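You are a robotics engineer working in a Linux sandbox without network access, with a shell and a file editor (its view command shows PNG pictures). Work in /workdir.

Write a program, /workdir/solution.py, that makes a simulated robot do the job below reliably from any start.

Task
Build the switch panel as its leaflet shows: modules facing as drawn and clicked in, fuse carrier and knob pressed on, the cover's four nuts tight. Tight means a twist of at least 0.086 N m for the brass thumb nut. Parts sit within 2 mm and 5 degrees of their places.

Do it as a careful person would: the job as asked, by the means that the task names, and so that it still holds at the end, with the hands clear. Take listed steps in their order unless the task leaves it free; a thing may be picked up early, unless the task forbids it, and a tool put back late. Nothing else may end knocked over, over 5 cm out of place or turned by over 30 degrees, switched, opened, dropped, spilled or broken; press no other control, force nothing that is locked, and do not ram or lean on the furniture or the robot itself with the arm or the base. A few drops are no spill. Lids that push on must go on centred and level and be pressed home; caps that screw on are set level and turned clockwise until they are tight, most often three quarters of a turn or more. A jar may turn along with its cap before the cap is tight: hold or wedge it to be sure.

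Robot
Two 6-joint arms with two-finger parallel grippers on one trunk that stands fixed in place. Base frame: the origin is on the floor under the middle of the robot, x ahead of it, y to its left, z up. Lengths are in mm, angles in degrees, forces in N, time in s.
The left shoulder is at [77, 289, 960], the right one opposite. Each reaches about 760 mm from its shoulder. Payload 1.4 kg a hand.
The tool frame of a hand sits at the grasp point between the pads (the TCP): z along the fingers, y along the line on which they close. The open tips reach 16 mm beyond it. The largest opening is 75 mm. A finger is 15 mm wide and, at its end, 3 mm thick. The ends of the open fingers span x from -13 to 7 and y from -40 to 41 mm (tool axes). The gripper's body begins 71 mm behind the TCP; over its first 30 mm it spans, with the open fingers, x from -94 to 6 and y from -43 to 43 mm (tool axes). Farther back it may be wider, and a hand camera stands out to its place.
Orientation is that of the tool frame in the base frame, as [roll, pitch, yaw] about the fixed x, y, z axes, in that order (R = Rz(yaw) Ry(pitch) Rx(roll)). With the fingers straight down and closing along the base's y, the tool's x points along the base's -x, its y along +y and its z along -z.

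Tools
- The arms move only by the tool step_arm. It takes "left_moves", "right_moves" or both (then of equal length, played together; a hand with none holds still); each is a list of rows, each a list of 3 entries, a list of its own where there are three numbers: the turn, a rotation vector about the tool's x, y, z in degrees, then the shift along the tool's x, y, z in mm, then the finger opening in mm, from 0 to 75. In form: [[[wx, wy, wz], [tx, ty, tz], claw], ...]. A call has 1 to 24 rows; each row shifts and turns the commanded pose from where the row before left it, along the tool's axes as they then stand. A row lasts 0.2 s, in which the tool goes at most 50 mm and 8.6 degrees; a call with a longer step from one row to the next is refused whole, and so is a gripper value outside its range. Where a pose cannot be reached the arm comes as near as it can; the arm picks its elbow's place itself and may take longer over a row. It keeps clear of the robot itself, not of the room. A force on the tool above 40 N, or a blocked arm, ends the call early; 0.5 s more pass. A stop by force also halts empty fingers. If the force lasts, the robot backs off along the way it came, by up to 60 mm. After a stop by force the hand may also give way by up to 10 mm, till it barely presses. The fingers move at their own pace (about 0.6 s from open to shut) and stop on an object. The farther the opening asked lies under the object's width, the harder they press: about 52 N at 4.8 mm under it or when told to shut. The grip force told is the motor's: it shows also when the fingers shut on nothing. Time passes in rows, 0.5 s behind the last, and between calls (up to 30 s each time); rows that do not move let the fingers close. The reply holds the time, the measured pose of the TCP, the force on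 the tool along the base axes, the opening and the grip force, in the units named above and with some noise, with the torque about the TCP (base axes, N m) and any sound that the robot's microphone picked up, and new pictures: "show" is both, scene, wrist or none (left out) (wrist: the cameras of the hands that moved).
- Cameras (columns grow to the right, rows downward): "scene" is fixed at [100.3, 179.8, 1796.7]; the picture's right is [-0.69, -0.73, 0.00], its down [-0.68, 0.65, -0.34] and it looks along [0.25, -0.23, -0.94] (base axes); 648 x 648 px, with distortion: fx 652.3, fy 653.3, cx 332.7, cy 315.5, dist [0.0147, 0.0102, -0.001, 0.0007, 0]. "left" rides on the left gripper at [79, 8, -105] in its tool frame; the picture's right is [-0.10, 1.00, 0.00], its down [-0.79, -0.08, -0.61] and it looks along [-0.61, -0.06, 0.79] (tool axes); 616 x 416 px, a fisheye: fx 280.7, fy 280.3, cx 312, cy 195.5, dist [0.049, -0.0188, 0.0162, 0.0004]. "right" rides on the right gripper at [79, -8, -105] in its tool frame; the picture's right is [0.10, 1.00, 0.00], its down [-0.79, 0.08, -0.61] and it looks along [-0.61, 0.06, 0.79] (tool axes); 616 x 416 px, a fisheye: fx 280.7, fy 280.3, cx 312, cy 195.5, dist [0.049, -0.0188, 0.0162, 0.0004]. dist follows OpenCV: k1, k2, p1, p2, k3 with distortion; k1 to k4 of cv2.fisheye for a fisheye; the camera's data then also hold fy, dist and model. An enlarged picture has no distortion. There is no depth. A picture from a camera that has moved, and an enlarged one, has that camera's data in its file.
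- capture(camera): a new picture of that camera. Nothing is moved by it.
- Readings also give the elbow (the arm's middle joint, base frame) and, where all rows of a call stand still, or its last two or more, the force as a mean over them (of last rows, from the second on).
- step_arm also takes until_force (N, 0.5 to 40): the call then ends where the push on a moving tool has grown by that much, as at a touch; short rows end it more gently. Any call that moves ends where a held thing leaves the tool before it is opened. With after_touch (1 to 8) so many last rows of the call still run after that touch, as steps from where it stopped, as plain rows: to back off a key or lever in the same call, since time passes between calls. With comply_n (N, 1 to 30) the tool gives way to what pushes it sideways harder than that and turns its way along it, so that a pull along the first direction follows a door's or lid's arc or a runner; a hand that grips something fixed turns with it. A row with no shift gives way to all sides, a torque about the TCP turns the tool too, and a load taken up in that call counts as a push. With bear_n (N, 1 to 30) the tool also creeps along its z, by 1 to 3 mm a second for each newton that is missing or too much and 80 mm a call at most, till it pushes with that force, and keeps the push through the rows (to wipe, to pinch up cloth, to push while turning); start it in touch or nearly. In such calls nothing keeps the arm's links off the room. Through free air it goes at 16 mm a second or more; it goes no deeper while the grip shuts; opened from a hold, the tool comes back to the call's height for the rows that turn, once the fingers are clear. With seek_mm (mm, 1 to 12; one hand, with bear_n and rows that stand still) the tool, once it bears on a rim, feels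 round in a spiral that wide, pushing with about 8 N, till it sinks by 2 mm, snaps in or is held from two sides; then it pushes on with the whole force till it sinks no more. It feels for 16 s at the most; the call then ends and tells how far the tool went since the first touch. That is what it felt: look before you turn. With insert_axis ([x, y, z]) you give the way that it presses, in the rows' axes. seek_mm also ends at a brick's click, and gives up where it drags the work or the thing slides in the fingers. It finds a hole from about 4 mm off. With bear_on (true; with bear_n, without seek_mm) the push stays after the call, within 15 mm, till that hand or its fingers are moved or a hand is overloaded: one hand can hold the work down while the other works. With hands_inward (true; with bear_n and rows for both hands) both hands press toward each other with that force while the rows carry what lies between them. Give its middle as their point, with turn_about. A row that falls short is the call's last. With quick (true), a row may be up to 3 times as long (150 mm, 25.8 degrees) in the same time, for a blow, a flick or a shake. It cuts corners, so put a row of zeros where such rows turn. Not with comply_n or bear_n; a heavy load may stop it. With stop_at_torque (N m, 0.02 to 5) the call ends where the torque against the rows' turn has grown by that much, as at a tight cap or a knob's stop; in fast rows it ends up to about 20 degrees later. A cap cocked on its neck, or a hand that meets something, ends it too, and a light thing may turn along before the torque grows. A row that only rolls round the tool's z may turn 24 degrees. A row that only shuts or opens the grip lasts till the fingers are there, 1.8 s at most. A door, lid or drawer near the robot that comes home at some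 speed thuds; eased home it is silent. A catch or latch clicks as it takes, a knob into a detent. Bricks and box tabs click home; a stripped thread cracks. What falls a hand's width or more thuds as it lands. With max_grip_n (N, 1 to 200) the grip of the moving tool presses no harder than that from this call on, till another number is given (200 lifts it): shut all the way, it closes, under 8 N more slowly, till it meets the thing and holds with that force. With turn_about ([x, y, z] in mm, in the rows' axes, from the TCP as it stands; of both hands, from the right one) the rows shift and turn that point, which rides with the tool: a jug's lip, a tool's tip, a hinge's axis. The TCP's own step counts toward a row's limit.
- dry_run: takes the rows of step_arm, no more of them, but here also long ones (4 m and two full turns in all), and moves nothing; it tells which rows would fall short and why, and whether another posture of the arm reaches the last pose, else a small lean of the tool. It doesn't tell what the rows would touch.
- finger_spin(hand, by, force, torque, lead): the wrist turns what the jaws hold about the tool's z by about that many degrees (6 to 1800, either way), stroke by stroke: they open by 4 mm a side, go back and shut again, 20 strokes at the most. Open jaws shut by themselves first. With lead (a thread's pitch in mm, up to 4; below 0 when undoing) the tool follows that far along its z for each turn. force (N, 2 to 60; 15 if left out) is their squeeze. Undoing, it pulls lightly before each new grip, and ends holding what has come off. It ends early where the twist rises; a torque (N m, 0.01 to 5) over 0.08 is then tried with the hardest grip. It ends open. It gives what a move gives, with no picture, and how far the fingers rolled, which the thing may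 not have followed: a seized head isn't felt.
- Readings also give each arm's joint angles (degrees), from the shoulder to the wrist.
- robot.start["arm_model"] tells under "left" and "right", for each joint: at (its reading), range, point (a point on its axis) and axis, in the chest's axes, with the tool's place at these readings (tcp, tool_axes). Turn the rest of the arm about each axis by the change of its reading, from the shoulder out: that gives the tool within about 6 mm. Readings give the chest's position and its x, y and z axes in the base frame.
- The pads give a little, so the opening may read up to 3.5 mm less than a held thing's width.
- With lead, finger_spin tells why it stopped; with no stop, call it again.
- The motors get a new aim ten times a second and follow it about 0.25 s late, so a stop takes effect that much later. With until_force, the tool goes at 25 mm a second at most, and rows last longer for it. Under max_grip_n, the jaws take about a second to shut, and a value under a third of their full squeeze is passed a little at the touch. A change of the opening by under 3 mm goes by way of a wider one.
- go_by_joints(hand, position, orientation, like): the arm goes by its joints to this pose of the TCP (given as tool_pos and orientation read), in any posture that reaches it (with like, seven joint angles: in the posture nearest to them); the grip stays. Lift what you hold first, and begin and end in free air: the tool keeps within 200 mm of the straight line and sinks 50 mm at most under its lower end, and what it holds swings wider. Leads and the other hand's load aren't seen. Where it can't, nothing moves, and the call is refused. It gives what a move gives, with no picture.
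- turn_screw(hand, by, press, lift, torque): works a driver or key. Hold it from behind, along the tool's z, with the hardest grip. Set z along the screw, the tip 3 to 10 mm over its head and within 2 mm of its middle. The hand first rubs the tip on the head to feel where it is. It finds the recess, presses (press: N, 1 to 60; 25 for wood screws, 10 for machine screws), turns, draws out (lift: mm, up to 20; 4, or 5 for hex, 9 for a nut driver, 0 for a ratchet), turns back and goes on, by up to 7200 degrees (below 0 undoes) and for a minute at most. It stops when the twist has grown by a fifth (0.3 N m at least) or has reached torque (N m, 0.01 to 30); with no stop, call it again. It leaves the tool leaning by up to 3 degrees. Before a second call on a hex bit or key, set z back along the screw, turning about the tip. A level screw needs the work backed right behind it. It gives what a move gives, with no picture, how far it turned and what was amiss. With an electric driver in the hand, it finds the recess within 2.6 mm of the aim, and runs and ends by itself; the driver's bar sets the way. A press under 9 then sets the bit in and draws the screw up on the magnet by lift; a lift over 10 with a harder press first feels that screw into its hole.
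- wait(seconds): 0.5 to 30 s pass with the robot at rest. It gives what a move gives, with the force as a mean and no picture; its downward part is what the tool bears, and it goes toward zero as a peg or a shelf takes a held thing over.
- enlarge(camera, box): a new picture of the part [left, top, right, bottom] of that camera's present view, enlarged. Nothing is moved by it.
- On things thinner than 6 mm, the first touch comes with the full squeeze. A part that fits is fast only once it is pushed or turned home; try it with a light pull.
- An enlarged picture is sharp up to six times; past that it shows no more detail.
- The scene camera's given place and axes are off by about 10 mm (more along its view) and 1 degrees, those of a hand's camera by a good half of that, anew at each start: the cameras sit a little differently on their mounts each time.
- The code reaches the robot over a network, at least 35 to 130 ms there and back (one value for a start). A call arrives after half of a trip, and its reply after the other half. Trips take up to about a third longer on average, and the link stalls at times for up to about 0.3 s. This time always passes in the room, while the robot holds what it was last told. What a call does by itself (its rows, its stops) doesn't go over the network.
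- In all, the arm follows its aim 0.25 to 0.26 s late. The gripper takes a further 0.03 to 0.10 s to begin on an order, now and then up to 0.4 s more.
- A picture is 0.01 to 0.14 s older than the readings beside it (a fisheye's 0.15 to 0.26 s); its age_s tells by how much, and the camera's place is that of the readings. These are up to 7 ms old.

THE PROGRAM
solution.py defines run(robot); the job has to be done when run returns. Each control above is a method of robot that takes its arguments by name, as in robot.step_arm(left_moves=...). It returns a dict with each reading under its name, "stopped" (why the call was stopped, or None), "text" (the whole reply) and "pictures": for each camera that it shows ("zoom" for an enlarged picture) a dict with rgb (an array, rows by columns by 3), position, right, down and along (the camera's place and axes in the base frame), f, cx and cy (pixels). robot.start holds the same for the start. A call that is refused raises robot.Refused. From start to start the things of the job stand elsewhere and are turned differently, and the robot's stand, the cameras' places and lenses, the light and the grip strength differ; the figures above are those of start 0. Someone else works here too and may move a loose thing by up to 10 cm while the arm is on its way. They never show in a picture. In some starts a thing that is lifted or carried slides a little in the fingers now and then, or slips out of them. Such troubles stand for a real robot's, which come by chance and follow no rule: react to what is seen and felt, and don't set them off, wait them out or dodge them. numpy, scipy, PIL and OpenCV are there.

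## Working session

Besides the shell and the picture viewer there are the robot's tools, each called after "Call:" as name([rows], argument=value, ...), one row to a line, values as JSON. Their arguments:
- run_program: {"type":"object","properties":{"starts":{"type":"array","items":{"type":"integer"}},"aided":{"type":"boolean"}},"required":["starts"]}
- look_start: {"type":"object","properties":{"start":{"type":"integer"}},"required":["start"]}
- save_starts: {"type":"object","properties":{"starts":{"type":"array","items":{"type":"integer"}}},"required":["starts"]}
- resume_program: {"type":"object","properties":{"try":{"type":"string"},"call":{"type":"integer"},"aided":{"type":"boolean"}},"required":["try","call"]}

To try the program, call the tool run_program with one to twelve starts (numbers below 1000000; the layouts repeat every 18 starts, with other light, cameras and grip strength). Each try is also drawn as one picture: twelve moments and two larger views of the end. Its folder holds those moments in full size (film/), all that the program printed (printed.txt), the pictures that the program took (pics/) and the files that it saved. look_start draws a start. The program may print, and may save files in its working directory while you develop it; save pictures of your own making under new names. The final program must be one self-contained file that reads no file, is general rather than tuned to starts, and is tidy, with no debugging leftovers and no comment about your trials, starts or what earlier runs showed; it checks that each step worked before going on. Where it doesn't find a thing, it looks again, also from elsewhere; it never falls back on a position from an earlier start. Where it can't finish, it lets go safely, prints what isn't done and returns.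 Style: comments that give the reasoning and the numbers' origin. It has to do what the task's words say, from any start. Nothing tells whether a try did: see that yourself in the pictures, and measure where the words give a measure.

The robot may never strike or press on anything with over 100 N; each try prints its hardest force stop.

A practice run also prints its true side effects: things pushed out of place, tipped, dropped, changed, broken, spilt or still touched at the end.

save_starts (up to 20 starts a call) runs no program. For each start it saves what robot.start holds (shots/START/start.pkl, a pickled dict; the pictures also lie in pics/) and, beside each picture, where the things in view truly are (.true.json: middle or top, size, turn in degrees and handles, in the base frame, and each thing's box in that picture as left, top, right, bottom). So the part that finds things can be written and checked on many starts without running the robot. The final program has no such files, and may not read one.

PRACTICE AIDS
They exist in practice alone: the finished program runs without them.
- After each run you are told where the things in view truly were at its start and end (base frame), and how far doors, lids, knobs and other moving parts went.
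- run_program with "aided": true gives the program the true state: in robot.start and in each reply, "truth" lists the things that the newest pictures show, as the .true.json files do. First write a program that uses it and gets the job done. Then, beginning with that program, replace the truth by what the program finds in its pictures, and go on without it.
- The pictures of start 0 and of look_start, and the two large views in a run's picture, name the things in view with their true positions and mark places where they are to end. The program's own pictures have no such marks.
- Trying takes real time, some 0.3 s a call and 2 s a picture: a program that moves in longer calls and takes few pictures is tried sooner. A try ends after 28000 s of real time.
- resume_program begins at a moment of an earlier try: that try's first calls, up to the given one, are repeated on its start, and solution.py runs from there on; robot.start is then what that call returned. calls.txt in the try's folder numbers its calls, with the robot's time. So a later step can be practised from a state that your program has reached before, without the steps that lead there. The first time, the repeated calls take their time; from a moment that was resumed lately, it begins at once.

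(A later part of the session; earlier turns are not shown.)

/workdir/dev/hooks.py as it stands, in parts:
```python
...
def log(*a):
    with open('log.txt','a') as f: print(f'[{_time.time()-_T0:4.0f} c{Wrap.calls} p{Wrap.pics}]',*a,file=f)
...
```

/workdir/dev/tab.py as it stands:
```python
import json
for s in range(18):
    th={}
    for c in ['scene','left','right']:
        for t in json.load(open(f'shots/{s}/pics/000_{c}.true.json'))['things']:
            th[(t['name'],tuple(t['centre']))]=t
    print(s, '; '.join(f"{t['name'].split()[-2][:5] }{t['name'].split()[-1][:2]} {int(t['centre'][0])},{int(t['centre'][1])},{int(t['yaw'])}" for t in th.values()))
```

```bash
cd /workdir/dev; cat src/i_handle.py
```

```text
# ----------------------------------------------------------------------------------------------
# Picking things up, setting them down, and fitting them
# ----------------------------------------------------------------------------------------------

@dataclasses.dataclass
class Fitting:
    """How a kind of thing goes into its seat. Heights are those of its foot over the seat."""
    hover: float  # it is aimed from here, clear of all that stands round the seat
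    depth: float  # the hand is sent down to here
    entered: float  # below this it is in
    within: float  # how near the aim has to be: about half of what the lead-in forgives
    rim: float = 0.0  # where a small part comes to stand if it misses
    force: float = 0.0  # a part that is a tight fit is pushed in with this
    top: float = FLANGE  # the height (over its foot) of the face that is pressed
    spread: tuple = (4, 4)  # the fingers' opening for that, along and across it, to spare marks and holes


MODULE = Fitting(37, 8, BODY - 3.5, 0.9)
FITTINGS = {"fuse base": dataclasses.replace(MODULE, spread=(34, 12)),
            "lamp": dataclasses.replace(MODULE, top=33),
            "rocker": dataclasses.replace(MODULE, top=33.2),
            "dimmer": dataclasses.replace(MODULE, spread=(24, 24)),
            "usb": dataclasses.replace(MODULE, spread=(24, 24)),
            "socket": dataclasses.replace(MODULE, spread=(30, 30)),
            # The fingertips come to rest on the modules, with the studs 2.5 mm into the cover's holes.
            "cover": Fitting(17, 6, 10.4, 1.0, top=COVER_THICKNESS),
            "nut": Fitting(11, 2, 6.4, 0.6, rim=STUD_HEIGHT - COVER_THICKNESS),
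            "knob": Fitting(13.5, 0, 6, 0.7, rim=10, force=8, top=15.2),
            "carrier": Fitting(13, 0, 5.5, 0.7, rim=9.5, force=12, top=22)}


class Handler(Lookout):
    def sight(self, hand, things, points, margin=20.0):
        """Put these things right from one close picture of the points."""
        if self.base in things and things[-1].kind == "nut":
            margin = 45  # at the cover's corners it takes the nearest modules to tell where the base is
        view = self.look(hand, None if np.ptp(points, axis=0).max() > 200 else points, margin)
        for thing in things:
            if not view.track(thing):
                self.scene.loosen(thing, (4, 4, 6, 6) if thing.parent else (4, 0, 0, 3))
                if not view.track(thing, 0.65):
                    raise Trouble(f"the {thing.kind} is not where it should be")

    def align(self, hand, goal, things, points, within, lever=0.0):
        """Lower the tool to the pose goal() till a picture shows that it stands there.

        Gives how much higher it stands than it should.
        """
        for attempt in range(6):
            hand.lower(goal(), within, lever)
            self.sight(hand, things, points())
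            miss, swing = hand.T[:3, 3] - goal()[:3, 3], np.radians(yaw_of(hand.T @ inv(goal())))
            log("align", miss, rotvec(hand.T[:3, :3] @ goal()[:3, :3].T), "short", hand.short)  #DEV
            if np.linalg.norm([*miss[:2], lever * swing]) < within * (1 + attempt / 4) and abs(miss[2]) < 3:
                return miss[2] - hand.short[2]
        raise Trouble(f"the {hand.side} hand does not come to rest where it should")

    def reach(self, hand, things, tool, opening):
        """Bring the open fingers round the last of the things; tool is their pose in its axes."""
        thing = things[-1]
        drop = thing.model.height + 4 - GRIPS[thing.kind][0]
        hand.set_claw(opening, max_grip_n=FULL_GRIP)
        self.travel(hand, standoff(thing.T @ tool))
        self.scene.loosen(things[0], (1.5, 0, 0, 1.5))
        self.sight(hand, things, corners_of(thing), 35)
        high = self.align(hand, lambda: shift(z=drop) @ thing.T @ tool, things, lambda: corners_of(thing), 2.5)
        hand.slide((0, 0, -drop - high))

    def shut(self, hand, thing, width, grip=FULL_GRIP):
        hand.set_claw(0, max_grip_n=grip)
        if abs(hand.width + 1 - width) > 3:  # the pads give by about a millimetre
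            raise Trouble(f"the fingers did not close on the {thing.kind}")

    def pick(self, move):
        hand, thing = move.hand, move.thing
        self.reach(hand, [thing], move.reach, move.opening)
        self.shut(hand, thing, move.width)
        log("shut", hand.width, hand.squeeze, hand.short)  #DEV
        thing.origin = thing.T if thing.parent is None else thing.origin
        self.scene.put(thing, thing.T @ move.reach @ inv(move.grasp), hand, (1.5, 1, 2, 3))
        hand.slide((0, 0, 30))
        self.sight(hand, [thing], corners_of(thing))
        log("held", twist(move.grasp @ thing.local))  #DEV

    def let_go(self, hand, parent, spread):
        thing = self.scene.held(hand)
        hand.set_claw(hand.width + 1 + (LOOSE / 2 if thing is self.cover else LOOSE))  # the rockers' keys are near
        self.scene.put(thing, thing.T, parent, spread)
        hand.slide((0, 0, 24))

    def set_down(self, hand, T):
        """Stand the held thing on the table at the pose T."""
        thing = self.scene.held(hand)
        self.travel(hand, standoff(T @ inv(thing.local)))
        self.scene.loosen(thing, (0.3, 0.3, 0.5, 0.5))
        self.bearings(self.look(hand))
        self.sight(hand, [thing], corners_of(thing))
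        hand.lower(shift(z=12) @ T @ inv(thing.local), 3)
        hand.slide((0, 0, -15))  # the arm is so soft that 3 mm too far make only 2 N
        self.let_go(hand, None, (0, 0, 0, 0))
        self.scene.put(thing, flat(*T[:3, 3], yaw_of(T)), None, (4, 0.1, 0.1, 4))
        self.sight(hand, [thing], corners_of(thing))

    def bring(self, hand, seat, fitting):
        """Hold a thing over its seat on the base; gives its height over the seat."""
        thing = self.scene.held(hand)

        def goal():
            return shift(z=fitting.hover) @ self.base.T @ seat @ inv(thing.local)

        def points():
            self.scene.loosen(thing, (0.2, 0.2, 0.3, 0.3))
            return np.r_[corners_of(thing), corners_of(thing, self.base.T @ seat)]

        lever = 0.8 * thing.model.radius if SYMMETRY[thing.kind] else 0
        return fitting.hover + self.align(hand, goal, [self.base, thing], points, fitting.within, lever)

    def offset(self, hand, thing, seat):
        """Where a picture shows a thing to be, in the axes of its seat."""
        self.scene.loosen(thing, (0.4, 1, 1, 1))
        self.scene.loosen(self.base, (0.5, 0, 0, 0.2))
        self.sight(hand, [self.base, thing], corners_of(thing), 25)
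        log("offset", twist(inv(self.base.T @ seat) @ thing.T), "short", hand.short, hand.force, *truth_off(self, thing, seat))  #DEV
        return inv(self.base.T @ seat) @ thing.T

    def set_in(self, hand, seat):
        """Lower the held thing into its seat and let it go there."""
        thing = self.scene.held(hand)
        fitting, aim = FITTINGS[thing.kind], seat
        self.travel(hand, shift(z=fitting.hover + 20) @ self.base.T @ seat @ inv(thing.local))
        self.scene.loosen(thing, (0.5, 0.5, 1, 1))
        view = self.look(hand)
        self.bearings(view)
        view.track(thing)
        # A picture tells a small part's distance only to a few millimetres. Once the part stands on
        # the rim its height is known, and that settles it. A nut sinks too little to tell whether it
        # is in, so it is first stood on its stud's top on purpose.
        for ahead, aside in [(0, 4.5)] * (thing.kind == "nut") + [(0, 0), (0, 0), (1, 0), (-1, 0)]:
            axes = unit((inv(self.base.T @ aim) @ hand.T)[:2, :2].T)
            hand.slide((0, 0, fitting.depth - self.bring(hand, aim @ shift(*[ahead, aside] @ axes), fitting)))
            if fitting.force:
                hand.push(-fitting.force * UP)
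                hand.push(0 * UP)
            place = self.offset(hand, thing, aim)[:3, 3]
            if place[2] < fitting.entered and not aside:
                thing.seat = seat
                return
            if fitting.rim:
                ray = place - apply(inv(self.base.T @ aim), (hand.T @ hand.eye)[:3, 3])
                aim = aim @ shift(*ray / ray[2] * np.clip(place[2] - fitting.rim, -3, 3))
            hand.slide((0, 0, fitting.hover - fitting.depth))
        raise Trouble(f"the {thing.kind} does not go in")

    def seated(self, hand, thing):
        """Where a thing that is in its seat stands. The seat holds it sideways, so only its height is sought."""
        self.scene.put(thing, self.base.T @ thing.seat, self.base, (0.3, 4, 1.5, 1))
        return self.offset(hand, thing, thing.seat)

    def press(self, hand, thing):
        """Press a thing home with the fingertips; the cover needs that only if it hangs."""
        fitting, R = FITTINGS[thing.kind], hand.T[:3, :3]
        across = abs((R.T @ thing.T[:3, 0])[1]) > 0.7
        off = self.seated(hand, thing) if thing is self.cover else self.offset(hand, thing, thing.seat)
        for attempt, force in enumerate((12, 18, 18, 24, 0)):
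            tops = corners_of(thing, off)[:, 2] - corners_of(thing, np.eye(4))[:, 2]
            if (attempt or thing is self.cover) and off[2, 3] < (1.0 if attempt == 1 else 1.5) and tops.max() < 2.5:
                return
            if not force:
                break
            # A thing that stands cocked is pressed on its high side.
            cocked = attempt > 0 and np.ptp(tops) > 1.5
            spot = corners_of(thing, np.eye(4))[tops.argmax(), :2] * [0.3, 0.65] * cocked
            if thing is self.cover:
                spot = np.sign(off[2, :2] + 1e-9) * [118, 40]
            hand.set_claw(4 if cocked else fitting.spread[int(across)])
            high = self.align(hand, lambda: tip_pose(R, *apply(thing.T, (*spot, fitting.top + 7))), [self.base, thing], lambda: corners_of(thing), 2.5)
            hand.slide((0, 0, -7 - high - (inv(self.base.T @ thing.seat) @ thing.T)[2, 3]))
            hand.push(-force * UP)
            hand.push(0 * UP)
            hand.slide((0, 0, 22))
            off = self.seated(hand, thing)
        raise Trouble(f"the {thing.kind} does not go home")
```

Call:
run_program(starts=[36,37,38,39,40,41], aided=true)

```text
start 36: the program ran to its end; ended at 2868 s after 2070 calls; force stops 0; side effects: none; picture: runs/033_start36/film.png
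truly, at the start (base frame, mm): yellow switch panel base middle [477.0, 38.0, 770.0], turned 89.0 degrees; brown cover plate middle [479.0, 373.0, 754.0], turned 0.0 degrees; grey fuse base middle [690.0, -334.0, 755.0], turned 104.0 degrees; red pilot lamp module middle [471.0, -365.0, 756.0], turned 126.0 degrees; rocker switch middle [544.0, -285.0, 758.0], turned -129.0 degrees; rocker switch middle [555.0, -346.0, 758.0], turned -73.0 degrees; rocker switch middle [327.0, -401.0, 758.0], turned 132.0 degrees; rocker switch middle [542.0, -425.0, 758.0], turned 5.0 degrees; dimmer module middle [385.0, -161.0, 760.0], turned -120.0 degrees; black usb module middle [440.0, -268.0, 755.0], turned -83.0 degrees; three-pin socket module middle [391.0, -337.0, 755.0], turned -3.0 degrees; three-pin socket module middle [455.0, -157.0, 755.0], turned -85.0 degrees; three-pin socket module middle [552.0, -196.0, 755.0], turned 133.0 degrees; blue fuse carrier middle [672.0, -219.0, 751.0], turned -129.0 degrees; black dimmer knob middle [651.0, -399.0, 747.0], turned 45.0 degrees; brass thumb nut middle [359.0, 255.0, 747.0], turned -101.0 degrees
truly, at the end (base frame, mm): yellow switch panel base middle [477.0, 38.0, 770.0], turned 89.0 degrees; brown cover plate middle [479.0, 373.0, 754.0], turned 0.0 degrees; grey fuse base middle [439.0, -34.0, 783.0], turned 89.0 degrees; red pilot lamp module middle [440.0, -11.0, 785.0], turned 89.0 degrees; rocker switch middle [557.0, -277.0, 751.0], turned -126.0 degrees; rocker switch middle [440.0, 34.0, 786.0], turned 89.0 degrees; rocker switch middle [440.0, 56.0, 786.0], turned 89.0 degrees; rocker switch middle [440.0, 11.0, 786.0], turned 89.0 degrees; dimmer module middle [385.0, -161.0, 760.0], turned -120.0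 degrees; black usb module middle [440.0, -268.0, 755.0], turned -83.0 degrees; three-pin socket module middle [391.0, -337.0, 755.0], turned -3.0 degrees; three-pin socket module middle [455.0, -157.0, 755.0], turned -85.0 degrees; three-pin socket module middle [552.0, -196.0, 755.0], turned 133.0 degrees; blue fuse carrier middle [672.0, -219.0, 751.0], turned -129.0 degrees; black dimmer knob middle [651.0, -399.0, 747.0], turned 45.0 degrees; brass thumb nut middle [359.0, 255.0, 747.0], turned -101.0 degrees

start 37: the program ran to its end; ended at 3020 s after 1953 calls; force stops 1, the hardest at 40 N; side effects: none; picture: runs/033_start37/film.png
truly, at the start (base frame, mm): yellow switch panel base middle [431.0, 89.0, 770.0], turned -91.0 degrees; brown cover plate middle [434.0, 424.0, 754.0], turned 1.0 degrees; grey fuse base middle [582.0, -168.0, 755.0], turned -105.0 degrees; red pilot lamp module middle [306.0, -23.0, 756.0], turned 155.0 degrees; rocker switch middle [475.0, -343.0, 758.0], turned -60.0 degrees; rocker switch middle [426.0, -146.0, 758.0], turned 64.0 degrees; rocker switch middle [638.0, -177.0, 758.0], turned -180.0 degrees; rocker switch middle [608.0, -234.0, 758.0], turned -82.0 degrees; dimmer module middle [336.0, -155.0, 760.0], turned 82.0 degrees; black usb module middle [371.0, -337.0, 755.0], turned -72.0 degrees; three-pin socket module middle [312.0, -252.0, 755.0], turned 72.0 degrees; three-pin socket module middle [409.0, -215.0, 755.0], turned -52.0 degrees; three-pin socket module middle [515.0, -212.0, 755.0], turned -87.0 degrees; blue fuse carrier middle [587.0, -277.0, 751.0], turned -109.0 degrees; black dimmer knob middle [443.0, -279.0, 747.0], turned 177.0 degrees; brass thumb nut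 middle [275.0, 40.0, 747.0], turned -34.0 degrees
truly, at the end (base frame, mm): yellow switch panel base middle [429.0, 89.0, 770.0], turned -92.0 degrees; brown cover plate middle [429.0, 82.0, 790.0], turned -92.0 degrees; grey fuse base middle [468.0, 160.0, 783.0], turned -91.0 degrees; red pilot lamp module middle [468.0, 137.0, 784.0], turned -91.0 degrees; rocker switch middle [466.0, 92.0, 786.0], turned -92.0 degrees; rocker switch middle [467.0, 115.0, 786.0], turned -92.0 degrees; rocker switch middle [465.0, 47.0, 786.0], turned -91.0 degrees; rocker switch middle [465.0, 70.0, 786.0], turned -91.0 degrees; dimmer module middle [464.0, 14.0, 788.0], turned -92.0 degrees; black usb module middle [394.0, 151.0, 783.0], turned -91.0 degrees; three-pin socket module middle [390.0, 16.0, 783.0], turned -92.0 degrees; three-pin socket module middle [391.0, 61.0, 783.0], turned -91.0 degrees; three-pin socket module middle [392.0, 106.0, 783.0], turned -92.0 degrees; blue fuse carrier middle [469.0, 160.0, 800.0], turned 89.0 degrees; black dimmer knob middle [464.0, 14.0, 806.0], turned -105.0 degrees; brass thumb nut middle [491.0, -39.0, 799.0], turned -79.0 degrees

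start 38: the program ran to its end; ended at 1913 s after 1178 calls; force stops 0; side effects: none; picture: runs/033_start38/film.png
truly, at the start (base frame, mm): yellow switch panel base middle [370.0, 56.0, 770.0], turned -88.0 degrees; brown cover plate middle [481.0, 348.0, 754.0], turned 3.0 degrees; grey fuse base middle [599.0, -365.0, 755.0], turned 44.0 degrees; red pilot lamp module middle [442.0, -312.0, 756.0], turned 75.0 degrees; rocker switch middle [372.0, -252.0, 758.0], turned -85.0 degrees; rocker switch middle [311.0, -391.0, 758.0], turned -7.0 degrees; rocker switch middle [595.0, -310.0, 758.0], turned -89.0 degrees; rocker switch middle [426.0, -385.0, 758.0], turned 96.0 degrees; dimmer module middle [370.0, -327.0, 760.0], turned -18.0 degrees; black usb module middle [525.0, -298.0, 755.0], turned -134.0 degrees; three-pin socket module middle [290.0, -215.0, 755.0], turned -95.0 degrees; three-pin socket module middle [291.0, -321.0, 755.0], turned -120.0 degrees; three-pin socket module middle [401.0, -190.0, 755.0], turned -60.0 degrees; blue fuse carrier middle [574.0, -220.0, 751.0], turned -35.0 degrees; black dimmer knob middle [369.0, -424.0, 747.0], turned 85.0 degrees; brass thumb nut middle [246.0, -36.0, 747.0], turned -44.0 degrees
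truly, at the end (base frame, mm): yellow switch panel base middle [370.0, 56.0, 770.0], turned -88.0 degrees; brown cover plate middle [371.0, 50.0, 790.0], turned -87.0 degrees; grey fuse base middle [404.0, 130.0, 783.0], turned 92.0 degrees; red pilot lamp module middle [405.0, 107.0, 785.0], turned 92.0 degrees; rocker switch middle [406.0, 85.0, 786.0], turned -88.0 degrees; rocker switch middle [408.0, 40.0, 786.0], turned -88.0 degrees; rocker switch middle [409.0, 17.0, 786.0], turned -89.0 degrees; rocker switch middle [407.0, 62.0, 786.0], turned -88.0 degrees; dimmer module middle [410.0, -16.0, 788.0], turned -88.0 degrees; black usb module middle [331.0, 115.0, 783.0], turned -88.0 degrees; three-pin socket module middle [335.0, 25.0, 783.0], turned -88.0 degrees; three-pin socket module middle [333.0, 70.0, 783.0], turned -88.0 degrees; three-pin socket module middle [336.0, -20.0, 783.0], turned -88.0 degrees; blue fuse carrier middle [574.0, -220.0, 751.0], turned -35.0 degrees; black dimmer knob middle [369.0, -424.0, 747.0], turned 85.0 degrees; brass thumb nut middle [443.0, -80.0, 801.0], turned 15.0 degrees

start 39: the program ran to its end; ended at 2768 s after 1978 calls; force stops 0; side effects: none; picture: runs/033_start39/film.png
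truly, at the start (base frame, mm): yellow switch panel base middle [504.0, 4.0, 770.0], turned -85.0 degrees; brown cover plate middle [545.0, 320.0, 754.0], turned 0.0 degrees; grey fuse base middle [517.0, -285.0, 755.0], turned -54.0 degrees; red pilot lamp module middle [405.0, -388.0, 756.0], turned 49.0 degrees; rocker switch middle [486.0, -451.0, 758.0], turned 142.0 degrees; rocker switch middle [657.0, -258.0, 758.0], turned -85.0 degrees; rocker switch middle [579.0, -436.0, 758.0], turned -97.0 degrees; rocker switch middle [620.0, -320.0, 758.0], turned 69.0 degrees; dimmer module middle [653.0, -403.0, 760.0], turned -96.0 degrees; black usb module middle [478.0, -370.0, 755.0], turned -176.0 degrees; three-pin socket module middle [406.0, -239.0, 755.0], turned -3.0 degrees; three-pin socket module middle [554.0, -350.0, 755.0], turned -173.0 degrees; three-pin socket module middle [538.0, -211.0, 755.0], turned -75.0 degrees; blue fuse carrier middle [728.0, -386.0, 751.0], turned 74.0 degrees; black dimmer knob middle [604.0, -484.0, 747.0], turned 171.0 degrees; brass thumb nut middle [382.0, 35.0, 747.0], turned 80.0 degrees
truly, at the end (base frame, mm): yellow switch panel base middle [504.0, 4.0, 770.0], turned -85.0 degrees; brown cover plate middle [545.0, 320.0, 754.0], turned 0.0 degrees; grey fuse base middle [535.0, 79.0, 783.0], turned -85.0 degrees; red pilot lamp module middle [536.0, 56.0, 784.0], turned 95.0 degrees; rocker switch middle [541.0, 12.0, 786.0], turned -85.0 degrees; rocker switch middle [730.0, -299.0, 756.0], turned -35.0 degrees; rocker switch middle [539.0, 34.0, 786.0], turned -85.0 degrees; rocker switch middle [543.0, -11.0, 786.0], turned -85.0 degrees; dimmer module middle [653.0, -403.0, 760.0], turned -96.0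 degrees; black usb module middle [478.0, -370.0, 755.0], turned -176.0 degrees; three-pin socket module middle [406.0, -239.0, 755.0], turned -3.0 degrees; three-pin socket module middle [554.0, -350.0, 755.0], turned -173.0 degrees; three-pin socket module middle [538.0, -211.0, 755.0], turned -75.0 degrees; blue fuse carrier middle [728.0, -386.0, 751.0], turned 74.0 degrees; black dimmer knob middle [604.0, -484.0, 747.0], turned 171.0 degrees; brass thumb nut middle [382.0, 35.0, 747.0], turned 80.0 degrees

start 40: the program ran to its end; ended at 2760 s after 2109 calls; force stops 0; side effects: none; picture: runs/033_start40/film.png
truly, at the start (base frame, mm): yellow switch panel base middle [529.0, 35.0, 770.0], turned -92.0 degrees; brown cover plate middle [582.0, 362.0, 754.0], turned 2.0 degrees; grey fuse base middle [761.0, -255.0, 755.0], turned -64.0 degrees; red pilot lamp module middle [533.0, -167.0, 756.0], turned 169.0 degrees; rocker switch middle [498.0, -436.0, 758.0], turned -86.0 degrees; rocker switch middle [743.0, -438.0, 758.0], turned -50.0 degrees; rocker switch middle [419.0, -274.0, 758.0], turned -95.0 degrees; rocker switch middle [628.0, -363.0, 758.0], turned 68.0 degrees; dimmer module middle [496.0, -272.0, 760.0], turned 44.0 degrees; black usb module middle [668.0, -233.0, 755.0], turned 72.0 degrees; three-pin socket module middle [406.0, -208.0, 755.0], turned -2.0 degrees; three-pin socket module middle [386.0, -404.0, 755.0], turned 81.0 degrees; three-pin socket module middle [744.0, -332.0, 755.0], turned -102.0 degrees; blue fuse carrier middle [553.0, -376.0, 751.0], turned -36.0 degrees; black dimmer knob middle [604.0, -186.0, 747.0], turned -137.0 degrees; brass thumb nut middle [487.0, 230.0, 747.0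], turned 160.0 degrees
truly, at the end (base frame, mm): yellow switch panel base middle [529.0, 35.0, 770.0], turned -92.0 degrees; brown cover plate middle [582.0, 362.0, 754.0], turned 2.0 degrees; grey fuse base middle [761.0, -255.0, 755.0], turned -64.0 degrees; red pilot lamp module middle [533.0, -167.0, 756.0], turned 169.0 degrees; rocker switch middle [498.0, -436.0, 758.0], turned -86.0 degrees; rocker switch middle [743.0, -438.0, 758.0], turned -50.0 degrees; rocker switch middle [419.0, -274.0, 758.0], turned -95.0 degrees; rocker switch middle [628.0, -363.0, 758.0], turned 68.0 degrees; dimmer module middle [496.0, -272.0, 760.0], turned 44.0 degrees; black usb module middle [668.0, -233.0, 755.0], turned 72.0 degrees; three-pin socket module middle [406.0, -208.0, 755.0], turned -2.0 degrees; three-pin socket module middle [386.0, -404.0, 755.0], turned 81.0 degrees; three-pin socket module middle [744.0, -332.0, 755.0], turned -102.0 degrees; blue fuse carrier middle [553.0, -376.0, 751.0], turned -36.0 degrees; black dimmer knob middle [604.0, -186.0, 747.0], turned -137.0 degrees; brass thumb nut middle [487.0, 230.0, 747.0], turned 160.0 degrees

start 41: the program ran to its end; ended at 3101 s after 1921 calls; force stops 0; side effects: none; picture: runs/033_start41/film.png
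truly, at the start (base frame, mm): yellow switch panel base middle [401.0, -19.0, 770.0], turned 109.0 degrees; brown cover plate middle [476.0, 309.0, 754.0], turned -1.0 degrees; grey fuse base middle [508.0, -430.0, 755.0], turned -20.0 degrees; red pilot lamp module middle [324.0, -460.0, 756.0], turned 49.0 degrees; rocker switch middle [371.0, -371.0, 758.0], turned 153.0 degrees; rocker switch middle [443.0, -424.0, 758.0], turned 5.0 degrees; rocker switch middle [568.0, -273.0, 758.0], turned -15.0 degrees; rocker switch middle [519.0, -324.0, 758.0], turned 167.0 degrees; dimmer module middle [387.0, -289.0, 760.0], turned 44.0 degrees; black usb module middle [304.0, -315.0, 755.0], turned 7.0 degrees; three-pin socket module middle [296.0, -240.0, 755.0], turned -143.0 degrees; three-pin socket module middle [302.0, -392.0, 755.0], turned -69.0 degrees; three-pin socket module middle [638.0, -276.0, 755.0], turned 102.0 degrees; blue fuse carrier middle [637.0, -391.0, 751.0], turned -10.0 degrees; black dimmer knob middle [447.0, -253.0, 747.0], turned 0.0 degrees; brass thumb nut middle [343.0, 174.0, 747.0], turned -47.0 degrees
truly, at the end (base frame, mm): yellow switch panel base middle [400.0, -17.0, 770.0], turned 109.0 degrees; brown cover plate middle [397.0, -10.0, 790.0], turned -71.0 degrees; grey fuse base middle [389.0, -96.0, 783.0], turned 109.0 degrees; red pilot lamp module middle [381.0, -75.0, 785.0], turned 109.0 degrees; rocker switch middle [366.0, -33.0, 786.0], turned 109.0 degrees; rocker switch middle [374.0, -54.0, 786.0], turned 109.0 degrees; rocker switch middle [352.0, 10.0, 786.0], turned 109.0 degrees; rocker switch middle [359.0, -11.0, 786.0], turned 109.0 degrees; dimmer module middle [341.0, 42.0, 788.0], turned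 109.0 degrees; black usb module middle [455.0, -62.0, 783.0], turned 109.0 degrees; three-pin socket module middle [440.0, -19.0, 783.0], turned 109.0 degrees; three-pin socket module middle [425.0, 23.0, 783.0], turned 109.0 degrees; three-pin socket module middle [411.0, 66.0, 783.0], turned 109.0 degrees; blue fuse carrier middle [389.0, -96.0, 800.0], turned 108.0 degrees; black dimmer knob middle [341.0, 42.0, 806.0], turned 44.0 degrees; brass thumb nut middle [499.0, -101.0, 799.0], turned 163.0 degrees
```

```bash
cd /workdir/dev; cat lg; for s in 36 37 38; do echo "=== $s"; grep -E "SURVEY|PLAN|STEP|TROUBLE|CRASH|END|SCREW" ../runs/033_start$s/printed.txt | cut -c1-210; done
```

```text
#!/bin/bash
# lg RUN_START [grep -v pattern]
f=$(ls -d /workdir/runs/$(printf %03d $((10#${1%_*})))_start${1#*_}* | head -1)/log.txt
grep -v -E "calib|large|enlarge \[|capture \[|^ *File|^ *[~^]+$|^ *raise|^$|Traceback|^    [a-z]|${2:-zzzz}" $f | sed -E 's/^\[ *([0-9]+) c([0-9]+) p([0-9]+)\]/\3/; s/<run_path>.//; s/  +/ /g; s/\[ /[/g' | cut -c1-170
=== 36
=== 37
=== 38
```

```bash
cd /workdir/dev; cat > sm <<'E'
#!/bin/bash
# sm RUN_START : summary
f=$(ls -d /workdir/runs/$(printf %03d $((10#${1%_*})))_start${1#*_}* | head -1)/log.txt
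grep -E "${2:-SURVEY|STEP|TROUBLE|CRASH|END}" $f | sed -E 's/^\[ *([0-9]+) c([0-9]+) p([0-9]+)\]/\1 c\2 p\3/; s/<run_path>.//; s/  +/ /g; s/\[ /[/g' | cut -c1-${3:-170}
E
chmod +x sm; cat tests/common.py; cat hooks.py; ./sm 33_36
```

```text
import subprocess,re
NAMES={'panelba':'base','coverpl':'cover','fuseba':'fuse base','lampmo':'lamp','rockesw':'rocker','dimmemo':'dimmer','usbmo':'usb','sockemo':'socket','fuseca':'carrier','dimmekn':'knob','thumbnu':'nut'}
def start_no(): return int(re.search(r'start(\d+)',os.getcwd()).group(1))
def preload(job):
    line=subprocess.run(['python3','dev/tab.py'],cwd='/workdir',capture_output=True,text=True).stdout.strip().split('\n')[start_no()%18]
    sc=job.scene;off=0
    for item in line.split(' ',1)[1].split('; '):
        name,v=item.split();x,y,yaw=map(float,v.split(','))
        if name=='panelba': off=(sc.base.T@shift(-7))[:2,3]-[x,y];log('gauge',off);continue
        t=next(t for t in sc.things if t.kind==NAMES[name] and not t.known)
        sc.put(t,flat(x+off[0],y+off[1],TABLE+(12 if t.kind=='cover' else 0),yaw),None,(4,.1,.1,2))
def truth_rel(job,word,near):
    """true pose of the named thing relative to the true base, and the base"""
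    tr=Wrap.truth or [];tr=tr['things'] if isinstance(tr,dict) else tr
    b=[t for t in tr if 'panel base' in t['name']];c=[t for t in tr if word in t['name'] and not (word=='dimmer' and 'knob' in t['name'])]
    if not b or not c: return 'no truth',[t['name'] for t in tr]
    B=flat(*b[0]['centre'][:2],740,b[0]['yaw'])@shift(7)
    t=min(c,key=lambda t:np.linalg.norm(np.array(t['centre'])-near))
    return apply(inv(B),t['centre']),'yaw',wrap(t['yaw']-b[0]['yaw']),'tilt',t['tilt'],'foot',t['foot_top_z'][0]-740,'base',b[0]['centre'][:2],b[0]['yaw']
def resume(robot,name):
    os.mkdir('views');job=undump(name,Wrap(robot));job.planner.mishaps=[];job.room.right_end=-530;job.busy=getattr(job,'busy',None)
    for t in job.scene.things:
        for k,v in dict(origin=None,seat=None,turned=0.,looks=t.kind).items(): setattr(t,k,getattr(t,k,v))
    for h in job.scene.hands: h.practised,h.tries,h.lag=h.q,0,{1: FRICTION.copy(), -1: -FRICTION}
    job.base.model=base_model();job.cover.model=cover_model()
    for t in job.scene.things[2:]: t.model=part_model(t.kind)
    for k,seat in job.scene.fixed: job.base.model.add(merged(k),seat)
    return job
def say(r):
    log('SAY',' | '.join(l for l in r['text'].split('\n') if not re.match(r'(left|right)_(ori|elbow|joint|tool)|chest|time',l))[-600:])
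def truth_off(job,thing,seat):
    t=truth_rel(job,{'fuse base':'fuse base','carrier':'carrier'}.get(thing.kind,thing.kind),thing.T[:3,3])
    if len(t)<5: return ()
    return 'T',(t[0]-seat[:3,3])[:2].round(1),'yaw',round(wrap(t[2]-yaw_of(seat))),'tilt',t[4],'foot',t[6]
def go_on(job,count=99):
    for _ in range(count):
        if not job.left_steps: break
        step=job.left_steps[0];ok=job.attempt(job.fit,*step);log('STEP',step[0],ok,round(Wrap.sim))
        if not ok: break
        job.left_steps.pop(0);checkpoint(job)
    job.finish();log('END',len(job.left_steps),'left',round(Wrap.sim))
import pickle,time as _time,os,traceback
np.set_printoptions(precision=2,suppress=True,linewidth=170)
_T0=_time.time();_print=print
def print(*a,**k):
    if 'file' in k or not os.path.isdir('views'): _print(*a,**k)
class Wrap:
    calls=0;pics=0;sim=0;spent={}
    def __init__(s,robot): s.r=robot;s.start=robot.start;s.Refused=robot.Refused
    def __getattr__(s,name):
        def f(**k):
            t=_time.time()
            try: out=getattr(s.r,name)(**k)
            except s.Refused as e: Wrap.calls+=1;log('REFUSED',name,e);raise
            e=Wrap.spent.setdefault(name,[0,0]);e[0]+=1;e[1]=round(e[1]+_time.time()-t,1)
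            if e[0]==1 and name in('capture','enlarge'): log(name,list(out))
            Wrap.calls+=1;Wrap.sim=out.get('time',Wrap.sim);Wrap.pics+=len(out.get('pictures') or {})
            if out.get('pictures'): Wrap.truth=out.get('truth')
            if out.get('stopped'): log('STOPPED',name,out['stopped'])
            if 'short' in out['text'] or 'reach' in out['text']: log('TEXT',out['text'][:260].replace('\n',' | '))
            for w in ('click','thud','crack','sound'):
                if w in out['text'].lower(): log('HEARD',[l for l in out['text'].split('\n') if w in l.lower()][0][:200]);break
            return out
        return f
def log(*a):
    with open('log.txt','a') as f: print(f'[{_time.time()-_T0:4.0f} c{Wrap.calls} p{Wrap.pics}]',*a,file=f)
def track_log(view,thing,fit,before,found):
    with open('track.txt','a') as f: print(f'p{Wrap.pics}',view.hand.side,'wide' if view.picture.dist is not None else 'zoom',thing.kind if thing else 'fingers',int(found),round(fit.share,2),fit.count,'chi',round(getattr(fit,'chi',-1),1),twist(inv(before)@fit.T),file=f)
class _P(pickle.Pickler):
    def persistent_id(s,o):
        if isinstance(o,Wrap): return 'robot'
        if isinstance(o,type) and globals().get(o.__name__) is o: return 'class:'+o.__name__
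def dump(obj,name):
    with open(name,'wb') as f: _P(f).dump(obj)
def undump(name,robot=None):
    class U(pickle.Unpickler):
        def persistent_load(s,i): return robot if i=='robot' else globals()[i[6:]]
    return U(open(name,'rb')).load()
def merged(k):
    if k!='cover': return part_model(k)
    m=cover_model();m.edges['rim_step'][:]=0;return m
def checkpoint(job):
    if os.path.isdir('views'): dump(job,f'job_{Wrap.calls}.pkl')
_init=View.__init__
def _view_init(s,scene,hand,data):
    _init(s,scene,hand,data)
    if os.path.isdir('views'):
        keep=[(h.lens,h.reply) for h in scene.hands]
        for h in scene.hands: h.lens=h.reply=None
        models=[t.model for t in scene.things]
        for t in scene.things: t.model=None
        dump((scene,hand,{k:v for k,v in data.items() if k!='rgb'},[t.kind for t in scene.things]),f'views/{Wrap.pics}.pkl')
        cv2.imwrite(f'views/{Wrap.pics}.jpg',np.asarray(data['rgb'])[...,2::-1],[1,97])
        for h,(a,b) in zip(scene.hands,keep): h.lens,h.reply=a,b
        for t,m in zip(scene.things,models): t.model=m
View.__init__=_view_init
358 c178 p53 SURVEY True 272 missing [] [305. 485.]
474 c259 p71 STEP fuse base True 399
548 c313 p84 STEP lamp True 478
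610 c359 p95 STEP rocker True 548
673 c405 p106 STEP rocker True 619
743 c455 p118 STEP rocker True 698
762 c469 p121 TROUBLE the right arm was stopped: stopped in row 9 (right hand): the held thing left the tool; the commanded pose is now the measured one ['fit', 'fetch', 
1254 c816 p228 TROUBLE not found: rocker ['fit', 'fetch', 'search']
1675 c1147 p326 TROUBLE not found: rocker ['fit', 'fetch', 'search']
2034 c1456 p415 TROUBLE not found: rocker ['fit', 'fetch', 'search']
2432 c1771 p508 TROUBLE not found: rocker ['fit', 'fetch', 'search']
2793 c2068 p591 TROUBLE not found: rocker ['fit', 'fetch', 'search']
2793 c2068 p591 STEP rocker False 2863
2796 c2070 p591 END 13 left 2868
```

```bash
cd /workdir/dev; for s in 37 38 39 40 41; do echo "=== $s"; ./sm 33_$s "SURVEY|TROUBLE|CRASH|END|False|HEARD.*thud|STOPPED" 260; done
```

```text
=== 37
346 c176 p52 SURVEY True 256 missing [] [250. 535.]
1025 c671 p166 TROUBLE the usb is not where it should be ['fit', 'press', 'offset', 'sight']
1196 c789 p193 STOPPED step_arm stopped in row 1 (right hand): the force on the tool passed its limit at 40 N (the readings are from after the stop); the commanded pose is now the measured one
1196 c789 p193 TROUBLE the right arm was stopped: stopped in row 1 (right hand): the force on the tool passed its limit at 40 N (the readings are from after the stop); the commanded pose is now the measured one ['fit', 'fetch', 'pick', 'shut', 'set_claw', 'pla
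1238 c818 p199 STOPPED step_arm stopped in row 15 (right hand): the held thing left the tool; the commanded pose is now the measured one
1238 c818 p199 TROUBLE the right arm was stopped: stopped in row 15 (right hand): the held thing left the tool; the commanded pose is now the measured one ['fit', 'set_in', 'travel', 'go', 'follow', 'play']
3076 c1953 p369 END 0 left 3020
=== 38
329 c172 p49 SURVEY True 269 missing [] [190. 495.]
378 c210 p58 TROUBLE the fuse base is not where it should be ['fit', 'fetch', 'pick', 'reach', 'align', 'sight']
464 c274 p73 STOPPED step_arm stopped in row 3 (right hand): the arm was blocked (hand on something outside); the commanded pose is now the measured one
464 c274 p73 TROUBLE the right arm was stopped: stopped in row 3 (right hand): the arm was blocked (hand on something outside); the commanded pose is now the measured one ['fit', 'press', 'push', 'play']
1773 c1117 p246 TROUBLE the nut is not where it should be ['fit', 'screw_down', 'reach', 'sight']
1786 c1128 p248 TROUBLE the nut is not where it should be ['fit', 'screw_down', 'reach', 'sight']
1799 c1140 p250 TROUBLE the nut is not where it should be ['fit', 'screw_down', 'reach', 'sight']
1813 c1153 p252 TROUBLE the nut is not where it should be ['fit', 'screw_down', 'reach', 'sight']
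1827 c1165 p254 TROUBLE the nut is not where it should be ['fit', 'screw_down', 'reach', 'sight']
1840 c1176 p256 TROUBLE the nut is not where it should be ['fit', 'screw_down', 'reach', 'sight']
1840 c1176 p256 STEP nut False 1907
1842 c1178 p256 END 5 left 1913
=== 39
563 c348 p100 SURVEY True 501 missing ['rocker'] [360. 435.]
625 c392 p110 STOPPED step_arm stopped in row 3 (right hand): the arm was blocked (hand on something outside); the commanded pose is now the measured one
625 c392 p110 TROUBLE the right arm was stopped: stopped in row 3 (right hand): the arm was blocked (hand on something outside); the commanded pose is now the measured one ['fit', 'press', 'push', 'play']
672 c433 p118 TROUBLE the lamp is not where it should be ['fit', 'fetch', 'pick', 'reach', 'sight']
1110 c737 p189 TROUBLE the fingers did not close on the rocker ['fit', 'fetch', 'pick', 'shut']
1435 c984 p259 TROUBLE not found: rocker ['fit', 'fetch', 'search']
1741 c1241 p333 TROUBLE not found: rocker ['fit', 'fetch', 'search']
2000 c1468 p395 TROUBLE not found: rocker ['fit', 'fetch', 'search']
2309 c1713 p465 TROUBLE not found: rocker ['fit', 'fetch', 'search']
2619 c1976 p542 TROUBLE not found: rocker ['fit', 'fetch', 'search']
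2619 c1976 p542 STEP rocker False 2763
2622 c1978 p542 END 13 left 2768
=== 40
673 c371 p118 SURVEY True 552 missing ['fuse base', 'rocker', 'socket'] [345. 500.]
1443 c892 p289 TROUBLE not found: fuse base ['fit', 'fetch', 'search']
1934 c1307 p418 TROUBLE not found: fuse base ['fit', 'fetch', 'search']
2074 c1427 p454 TROUBLE the left arm fell short ['fit', 'fetch', 'search', 'look_at', 'travel', 'go', 'follow']
2555 c1835 p575 TROUBLE not found: fuse base ['fit', 'fetch', 'search']
2737 c1993 p624 TROUBLE the right arm fell short ['fit', 'fetch', 'search', 'look_at', 'travel', 'go', 'follow']
2876 c2106 p660 TROUBLE the right arm fell short ['fit', 'fetch', 'search', 'look_at', 'travel', 'go', 'follow']
2877 c2106 p660 STEP fuse base False 2754
2879 c2109 p660 END 18 left 2760
=== 41
322 c168 p49 SURVEY True 251 missing [] [255. 435.]
1335 c833 p203 TROUBLE the nut does not go in ['fit', 'set_in']
2588 c1560 p302 STOPPED step_arm stopped in row 11 (left hand): the held thing left the tool; the commanded pose is now the measured one
2588 c1560 p302 TROUBLE the left arm was stopped: stopped in row 11 (left hand): the held thing left the tool; the commanded pose is now the measured one ['fit', 'set_in', 'travel', 'go', 'follow', 'play']
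3226 c1921 p361 END 0 left 3101
```

```bash
cd /workdir/dev; cat src/a_geom.py src/b_arm.py
```

```text
import contextlib
import dataclasses
import functools
import itertools

import cv2
import numpy as np
from scipy.spatial import ConvexHull
from scipy.spatial.transform import Rotation

# ----------------------------------------------------------------------------------------------
# Poses (4 x 4 matrices; mm and degrees throughout)
# ----------------------------------------------------------------------------------------------

DOWN = np.diag([-1.0, 1.0, -1.0])  # the tool's axes with the fingers down, closing along y


def turn(axis, degrees):
    """Rotation about the axis 'x', 'y' or 'z'."""
    c, s = np.cos(np.radians(degrees)), np.sin(np.radians(degrees))
    return np.array({"x": [[1, 0, 0], [0, c, -s], [0, s, c]],
                     "y": [[c, 0, s], [0, 1, 0], [-s, 0, c]],
                     "z": [[c, -s, 0], [s, c, 0], [0, 0, 1]]}[axis])


def rotvec(R):
    return np.degrees(cv2.Rodrigues(np.ascontiguousarray(R[:3, :3]))[0][:, 0])


def from_rotvec(w):
    return cv2.Rodrigues(np.radians(np.asarray(w, float)))[0]


def pose(R=None, p=(0, 0, 0)):
    T = np.eye(4)
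    if R is not None:
        T[:3, :3] = R
    T[:3, 3] = p
    return T


def shift(x=0.0, y=0.0, z=0.0):
    return pose(p=(x, y, z))


def flat(x, y, z, yaw):
    """An upright pose."""
    return pose(turn("z", yaw), (x, y, z))


def inv(T):
    return pose(T[:3, :3].T, -T[:3, :3].T @ T[:3, 3])


def apply(T, points):
    return np.asarray(points, float) @ T[:3, :3].T + T[:3, 3]


def twist(T):
    """A pose as six numbers: shift, then rotation vector."""
    return np.r_[T[:3, 3], rotvec(T)]


def untwist(v):
    return pose(from_rotvec(v[3:]), v[:3])


def yaw_of(T):
    return np.degrees(np.arctan2(T[1, 0] - T[0, 1], T[0, 0] + T[1, 1]))


def tilt_of(T):
    return np.degrees(np.arccos(np.clip(T[2, 2], -1, 1)))


def wrap(angle, period=360.0):
    return (angle + period / 2) % period - period / 2


def unit(v):
    return v / (np.linalg.norm(v, axis=-1, keepdims=True) + 1e-12)
# ----------------------------------------------------------------------------------------------
# The arms
# ----------------------------------------------------------------------------------------------

# Six joints (the readings' third angle is a dummy): shoulder turn, shoulder lift, elbow, wrist
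# pitch, wrist swing, roll. Ranges and link lengths are those of robot.start["arm_model"].
JOINT_LOW = np.array([-148.0, -88, 20, -88, 2, -118])  # the elbow is kept short of straight (14)
JOINT_HIGH = np.array([173.0, 118, 175, 88, 178, 118])
UPPER_ARM, FOREARM, WRIST, HAND = 264.0, np.array([245.0, 0, 60]), 74.0, np.array([-44, 0, -166.3])
# How far a moving joint trails its aim (friction), and how far the link trails the motor (play).
FRICTION = np.array([0.4, 1.2, 0.7, 0.5, 0.6, 0.65])
PLAY = np.array([0.22, 0.0, 0.0, 0.5, 0.3, 0.85])
FULL_GRIP = 200  # as max_grip_n this lifts the limit
STIFFNESS = np.array([80.0, 80, 80, 10, 10, 10])  # N m a radian, from pressing on the table


def turns(axis, degrees):
    """Poses that turn about the axis 0, 1 or 2, for an array of angles."""
    a = np.radians(degrees)
    T = np.zeros(np.shape(a) + (4, 4))
    i, j = (axis + 1) % 3, (axis + 2) % 3
    T[..., axis, axis] = T[..., 3, 3] = 1
    T[..., i, i] = T[..., j, j] = np.cos(a)
    T[..., j, i] = np.sin(a)
    T[..., i, j] = -T[..., j, i]
    return T


def links(sign, q):
    """Poses of elbow, wrist pitch, wrist swing and tool; sign is 1 for the right arm, -1 for the left."""
    q = np.moveaxis(np.asarray(q, float), -1, 0)
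    upper = shift(60, -300 * sign, 960) @ turns(2, sign * q[0]) @ shift(20) @ turns(1, q[1])
    elbow = upper @ shift(z=UPPER_ARM) @ turns(1, q[2] - 90)
    pitch = elbow @ shift(*FOREARM) @ turns(1, q[3] - 90)
    swing = pitch @ shift(z=-WRIST) @ turns(0, -sign * (q[4] - 90))
    return elbow, pitch, swing, swing @ turns(2, -sign * q[5]) @ pose(DOWN, HAND)


def forward(sign, q):
    return links(sign, q)[-1]


def backward(sign, T):
    """Joint angles for tool poses; NaN where the arm is too short."""
    R = T[..., :3, :3] @ DOWN
    wrist = T[..., :3, 3] - R @ HAND - [60, -300 * sign, 960]
    azimuth = np.degrees(np.arctan2(wrist[..., 1], wrist[..., 0]))
    M = turns(2, -azimuth)[..., :3, :3] @ R
    pitch = np.arctan2(M[..., 0, 2], M[..., 2, 2])
    swing = np.degrees(np.arcsin(np.clip(M[..., 1, 2], -1, 1)))
    roll = np.degrees(np.arctan2(M[..., 1, 0], M[..., 1, 1]))
    out = np.hypot(wrist[..., 0], wrist[..., 1]) - 20 + WRIST * np.sin(pitch)
    up = wrist[..., 2] + WRIST * np.cos(pitch)
    lower = np.linalg.norm(FOREARM)
    cos = (out ** 2 + up ** 2 - UPPER_ARM ** 2 - lower ** 2) / (2 * UPPER_ARM * lower)
    bend = np.arccos(np.where(np.abs(cos) < 1, cos, np.nan))
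    lift = np.degrees(np.arctan2(out, up) - np.arctan2(lower * np.sin(bend), UPPER_ARM + lower * np.cos(bend)))
    elbow = np.degrees(bend + np.arctan2(FOREARM[2], FOREARM[0]))
    return np.stack([sign * azimuth, lift, elbow, np.degrees(pitch) - lift - elbow + 180,
                     90 + sign * swing, -sign * roll], -1)


def spare(q):
    """Degrees left to the nearest joint limit (negative beyond it)."""
    return np.nan_to_num(np.minimum(q - JOINT_LOW, JOINT_HIGH - q).min(-1), nan=-99.0)


def jacobian(sign, q):
    """Shift (mm) and turn (degrees) of the tool, in the base's axes, for a degree of each joint."""
    T = forward(sign, q + np.r_[np.zeros((1, 6)), 0.01 * np.eye(6)])
    S = T[1:, :3, :3] @ T[0, :3, :3].T
    return 100 * np.c_[T[1:, :3, 3] - T[0, :3, 3], np.degrees(S[:, [2, 0, 1], [1, 2, 0]])].T


class Trouble(Exception):
    """A step did not work out; the caller may try it again in another way."""


class Arm:
    """Drives one arm in terms of its joint readings.

    The rows of step_arm add up on the commanded pose, so the joint angles of that pose (the aim)
    are kept here. A joint comes to rest short of its aim by its friction; that lag is learnt for
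    both directions and added to the aim.
    """

    def __init__(self, robot, side):
        self.robot, self.side, self.sign = robot, side, 1 if side == "right" else -1
        self.note(robot.start)
        self.lose_step()
        self.claw = min(75.0, self.width)
        self.sense = np.zeros(6)  # at which end of its play each joint stands
        self.forget_lag()

    def forget_lag(self):
        self.lag, self.practised, self.tries = {1: FRICTION.copy(), -1: -FRICTION}, self.q, 0

    def note(self, reply):
        def reading(name):
            return np.array(reply[f"{self.side}_{name}"], float)

        self.reply, self.force, self.moment = reply, reading("wrist_force"), reading("moment")
        self.width, self.squeeze = float(reading("grip_width")), float(reading("grasp_force"))
        # The angles are rounded to 0.1 degrees; the tool's position tells them more finely.
        q = np.delete(reading("joint angles"), 2)
        J = jacobian(self.sign, q)[:3]
        self.q = q + J.T @ np.linalg.solve(J @ J.T + 4 * np.eye(3), reading("tool_pos") - forward(self.sign, q)[:3, 3])

    def lose_step(self):
        """The commanded pose now lies somewhere near where the arm stands."""
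        self.aim, self.goal, self.way, self.in_step = self.q.copy(), self.q.copy(), np.zeros(6), False

    def fall_in_step(self):
        """Make sure of the commanded pose; only go_by_joints sets it outright. For free air."""
        q = np.clip(self.aim, JOINT_LOW - [0, 0, 4, 0, 0, 0], JOINT_HIGH)
        T = forward(self.sign, q)
        with contextlib.suppress(self.robot.Refused):
            self.note(self.robot.go_by_joints(
                hand=self.side, position=T[:3, 3].tolist(), like=np.insert(q, 2, 0).tolist(),
                orientation=Rotation.from_matrix(T[:3, :3]).as_euler("xyz", degrees=True).tolist()))
            self.aim, self.in_step = q, True

    def play(self, aims, pace=1.0, **options):
        """Lead the aim through these joint angles; pace is the share of the longest row allowed."""
        steps, last = [], self.aim
        for aim in np.clip(aims, JOINT_LOW - [0, 0, 4, 0, 0, 0], JOINT_HIGH):
            for count in itertools.count(1):
                between = np.linspace(last, aim, count + 1)
                T = forward(self.sign, between)
                rows = np.array([twist(inv(a) @ b) for a, b in zip(T, T[1:])])
                if (np.linalg.norm(rows.reshape(-1, 2, 3), axis=2) < pace * np.array([48, 8.3])).all():
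                    break
            steps += zip(between[1:], rows)
            last = aim
        for first in range(0, len(steps), 24):
            part = steps[first:first + 24]
            rows = [[row[3:].tolist(), row[:3].tolist(), self.claw] for _, row in part]
            self.note(self.robot.step_arm(**{self.side + "_moves": rows}, **options, **({"quick": True} if pace > 1 else {})))
            self.aim = part[-1][0]
            if self.reply["stopped"]:
                self.lose_step()
                raise Trouble(f"the {self.side} arm was stopped: {self.reply['stopped']}")

    def lead(self):
        return np.where(self.way > 0, self.lag[1], self.lag[-1]) * np.abs(self.way)

    def follow(self, path, pace=1.0, **options):
        """Go through these joint readings, each joint aimed ahead by its lag."""
        if np.isnan(path).any():
            raise Trouble(f"a path is out of the {self.side} arm's reach")
        aims = []
        for q in path:
            step = q - self.goal
            way = np.where(np.abs(step) > 0.06, np.sign(step), self.way)
            if (way != self.way).any():  # take up the friction first, so that all joints start together
                self.way = way
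                aims.append(self.goal + self.lead())
            self.goal, self.sense = q, np.clip(self.sense + step / (PLAY + 0.1), -1, 1)
            aims.append(q + self.lead())
        self.play(aims + aims[-1:] * (2 if pace > 1 else 0), pace, **options)  # a quick move takes longer to settle
        # The robot does not follow toward its own body or past its reach, and forgets that part of the way.
        if (np.abs(self.q - self.goal) > FRICTION + 2.5).any():
            log("OUT OF STEP", self.q - self.goal, self.reply["text"][:300])  #DEV
            self.lose_step()
            raise Trouble(f"the {self.side} arm fell short")

    def learn(self):
        """After a free move: what the joints fell short by is added to their lag.

        They stick and slip by some 0.2 degrees, so the more tries at one place, the less each counts.
        """
        self.tries = 1 + self.tries * (np.abs(self.goal - self.practised).max() < 5)
        self.practised = self.goal.copy()
        share = max(0.3, 1 / (0.35 + self.tries))
        lag = np.clip((self.lead() + share * (self.goal - self.q)) * self.way, -0.6, 2 * FRICTION + 1)
        for way in (1, -1):
            self.lag[way] = np.where(self.way == way, way * lag, self.lag[way])

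    def push(self, force, rows=3):
        """Bear on what the tool touches with this force (N, base axes), by aiming the joints past it."""
        torque = jacobian(self.sign, self.q)[:3].T @ force * np.degrees(1e-3)
        self.way = np.where(np.abs(torque) > 0.1, np.sign(torque), self.way)
        self.play(np.linspace(self.aim, self.goal + self.lead() + np.degrees(torque / STIFFNESS), rows + 1)[1:])

    def set_claw(self, opening, **options):
        if abs(opening - self.claw) > 0.5:
            self.claw = float(np.clip(opening, 0, 75))
            self.play([self.aim] * 2, **options)
```

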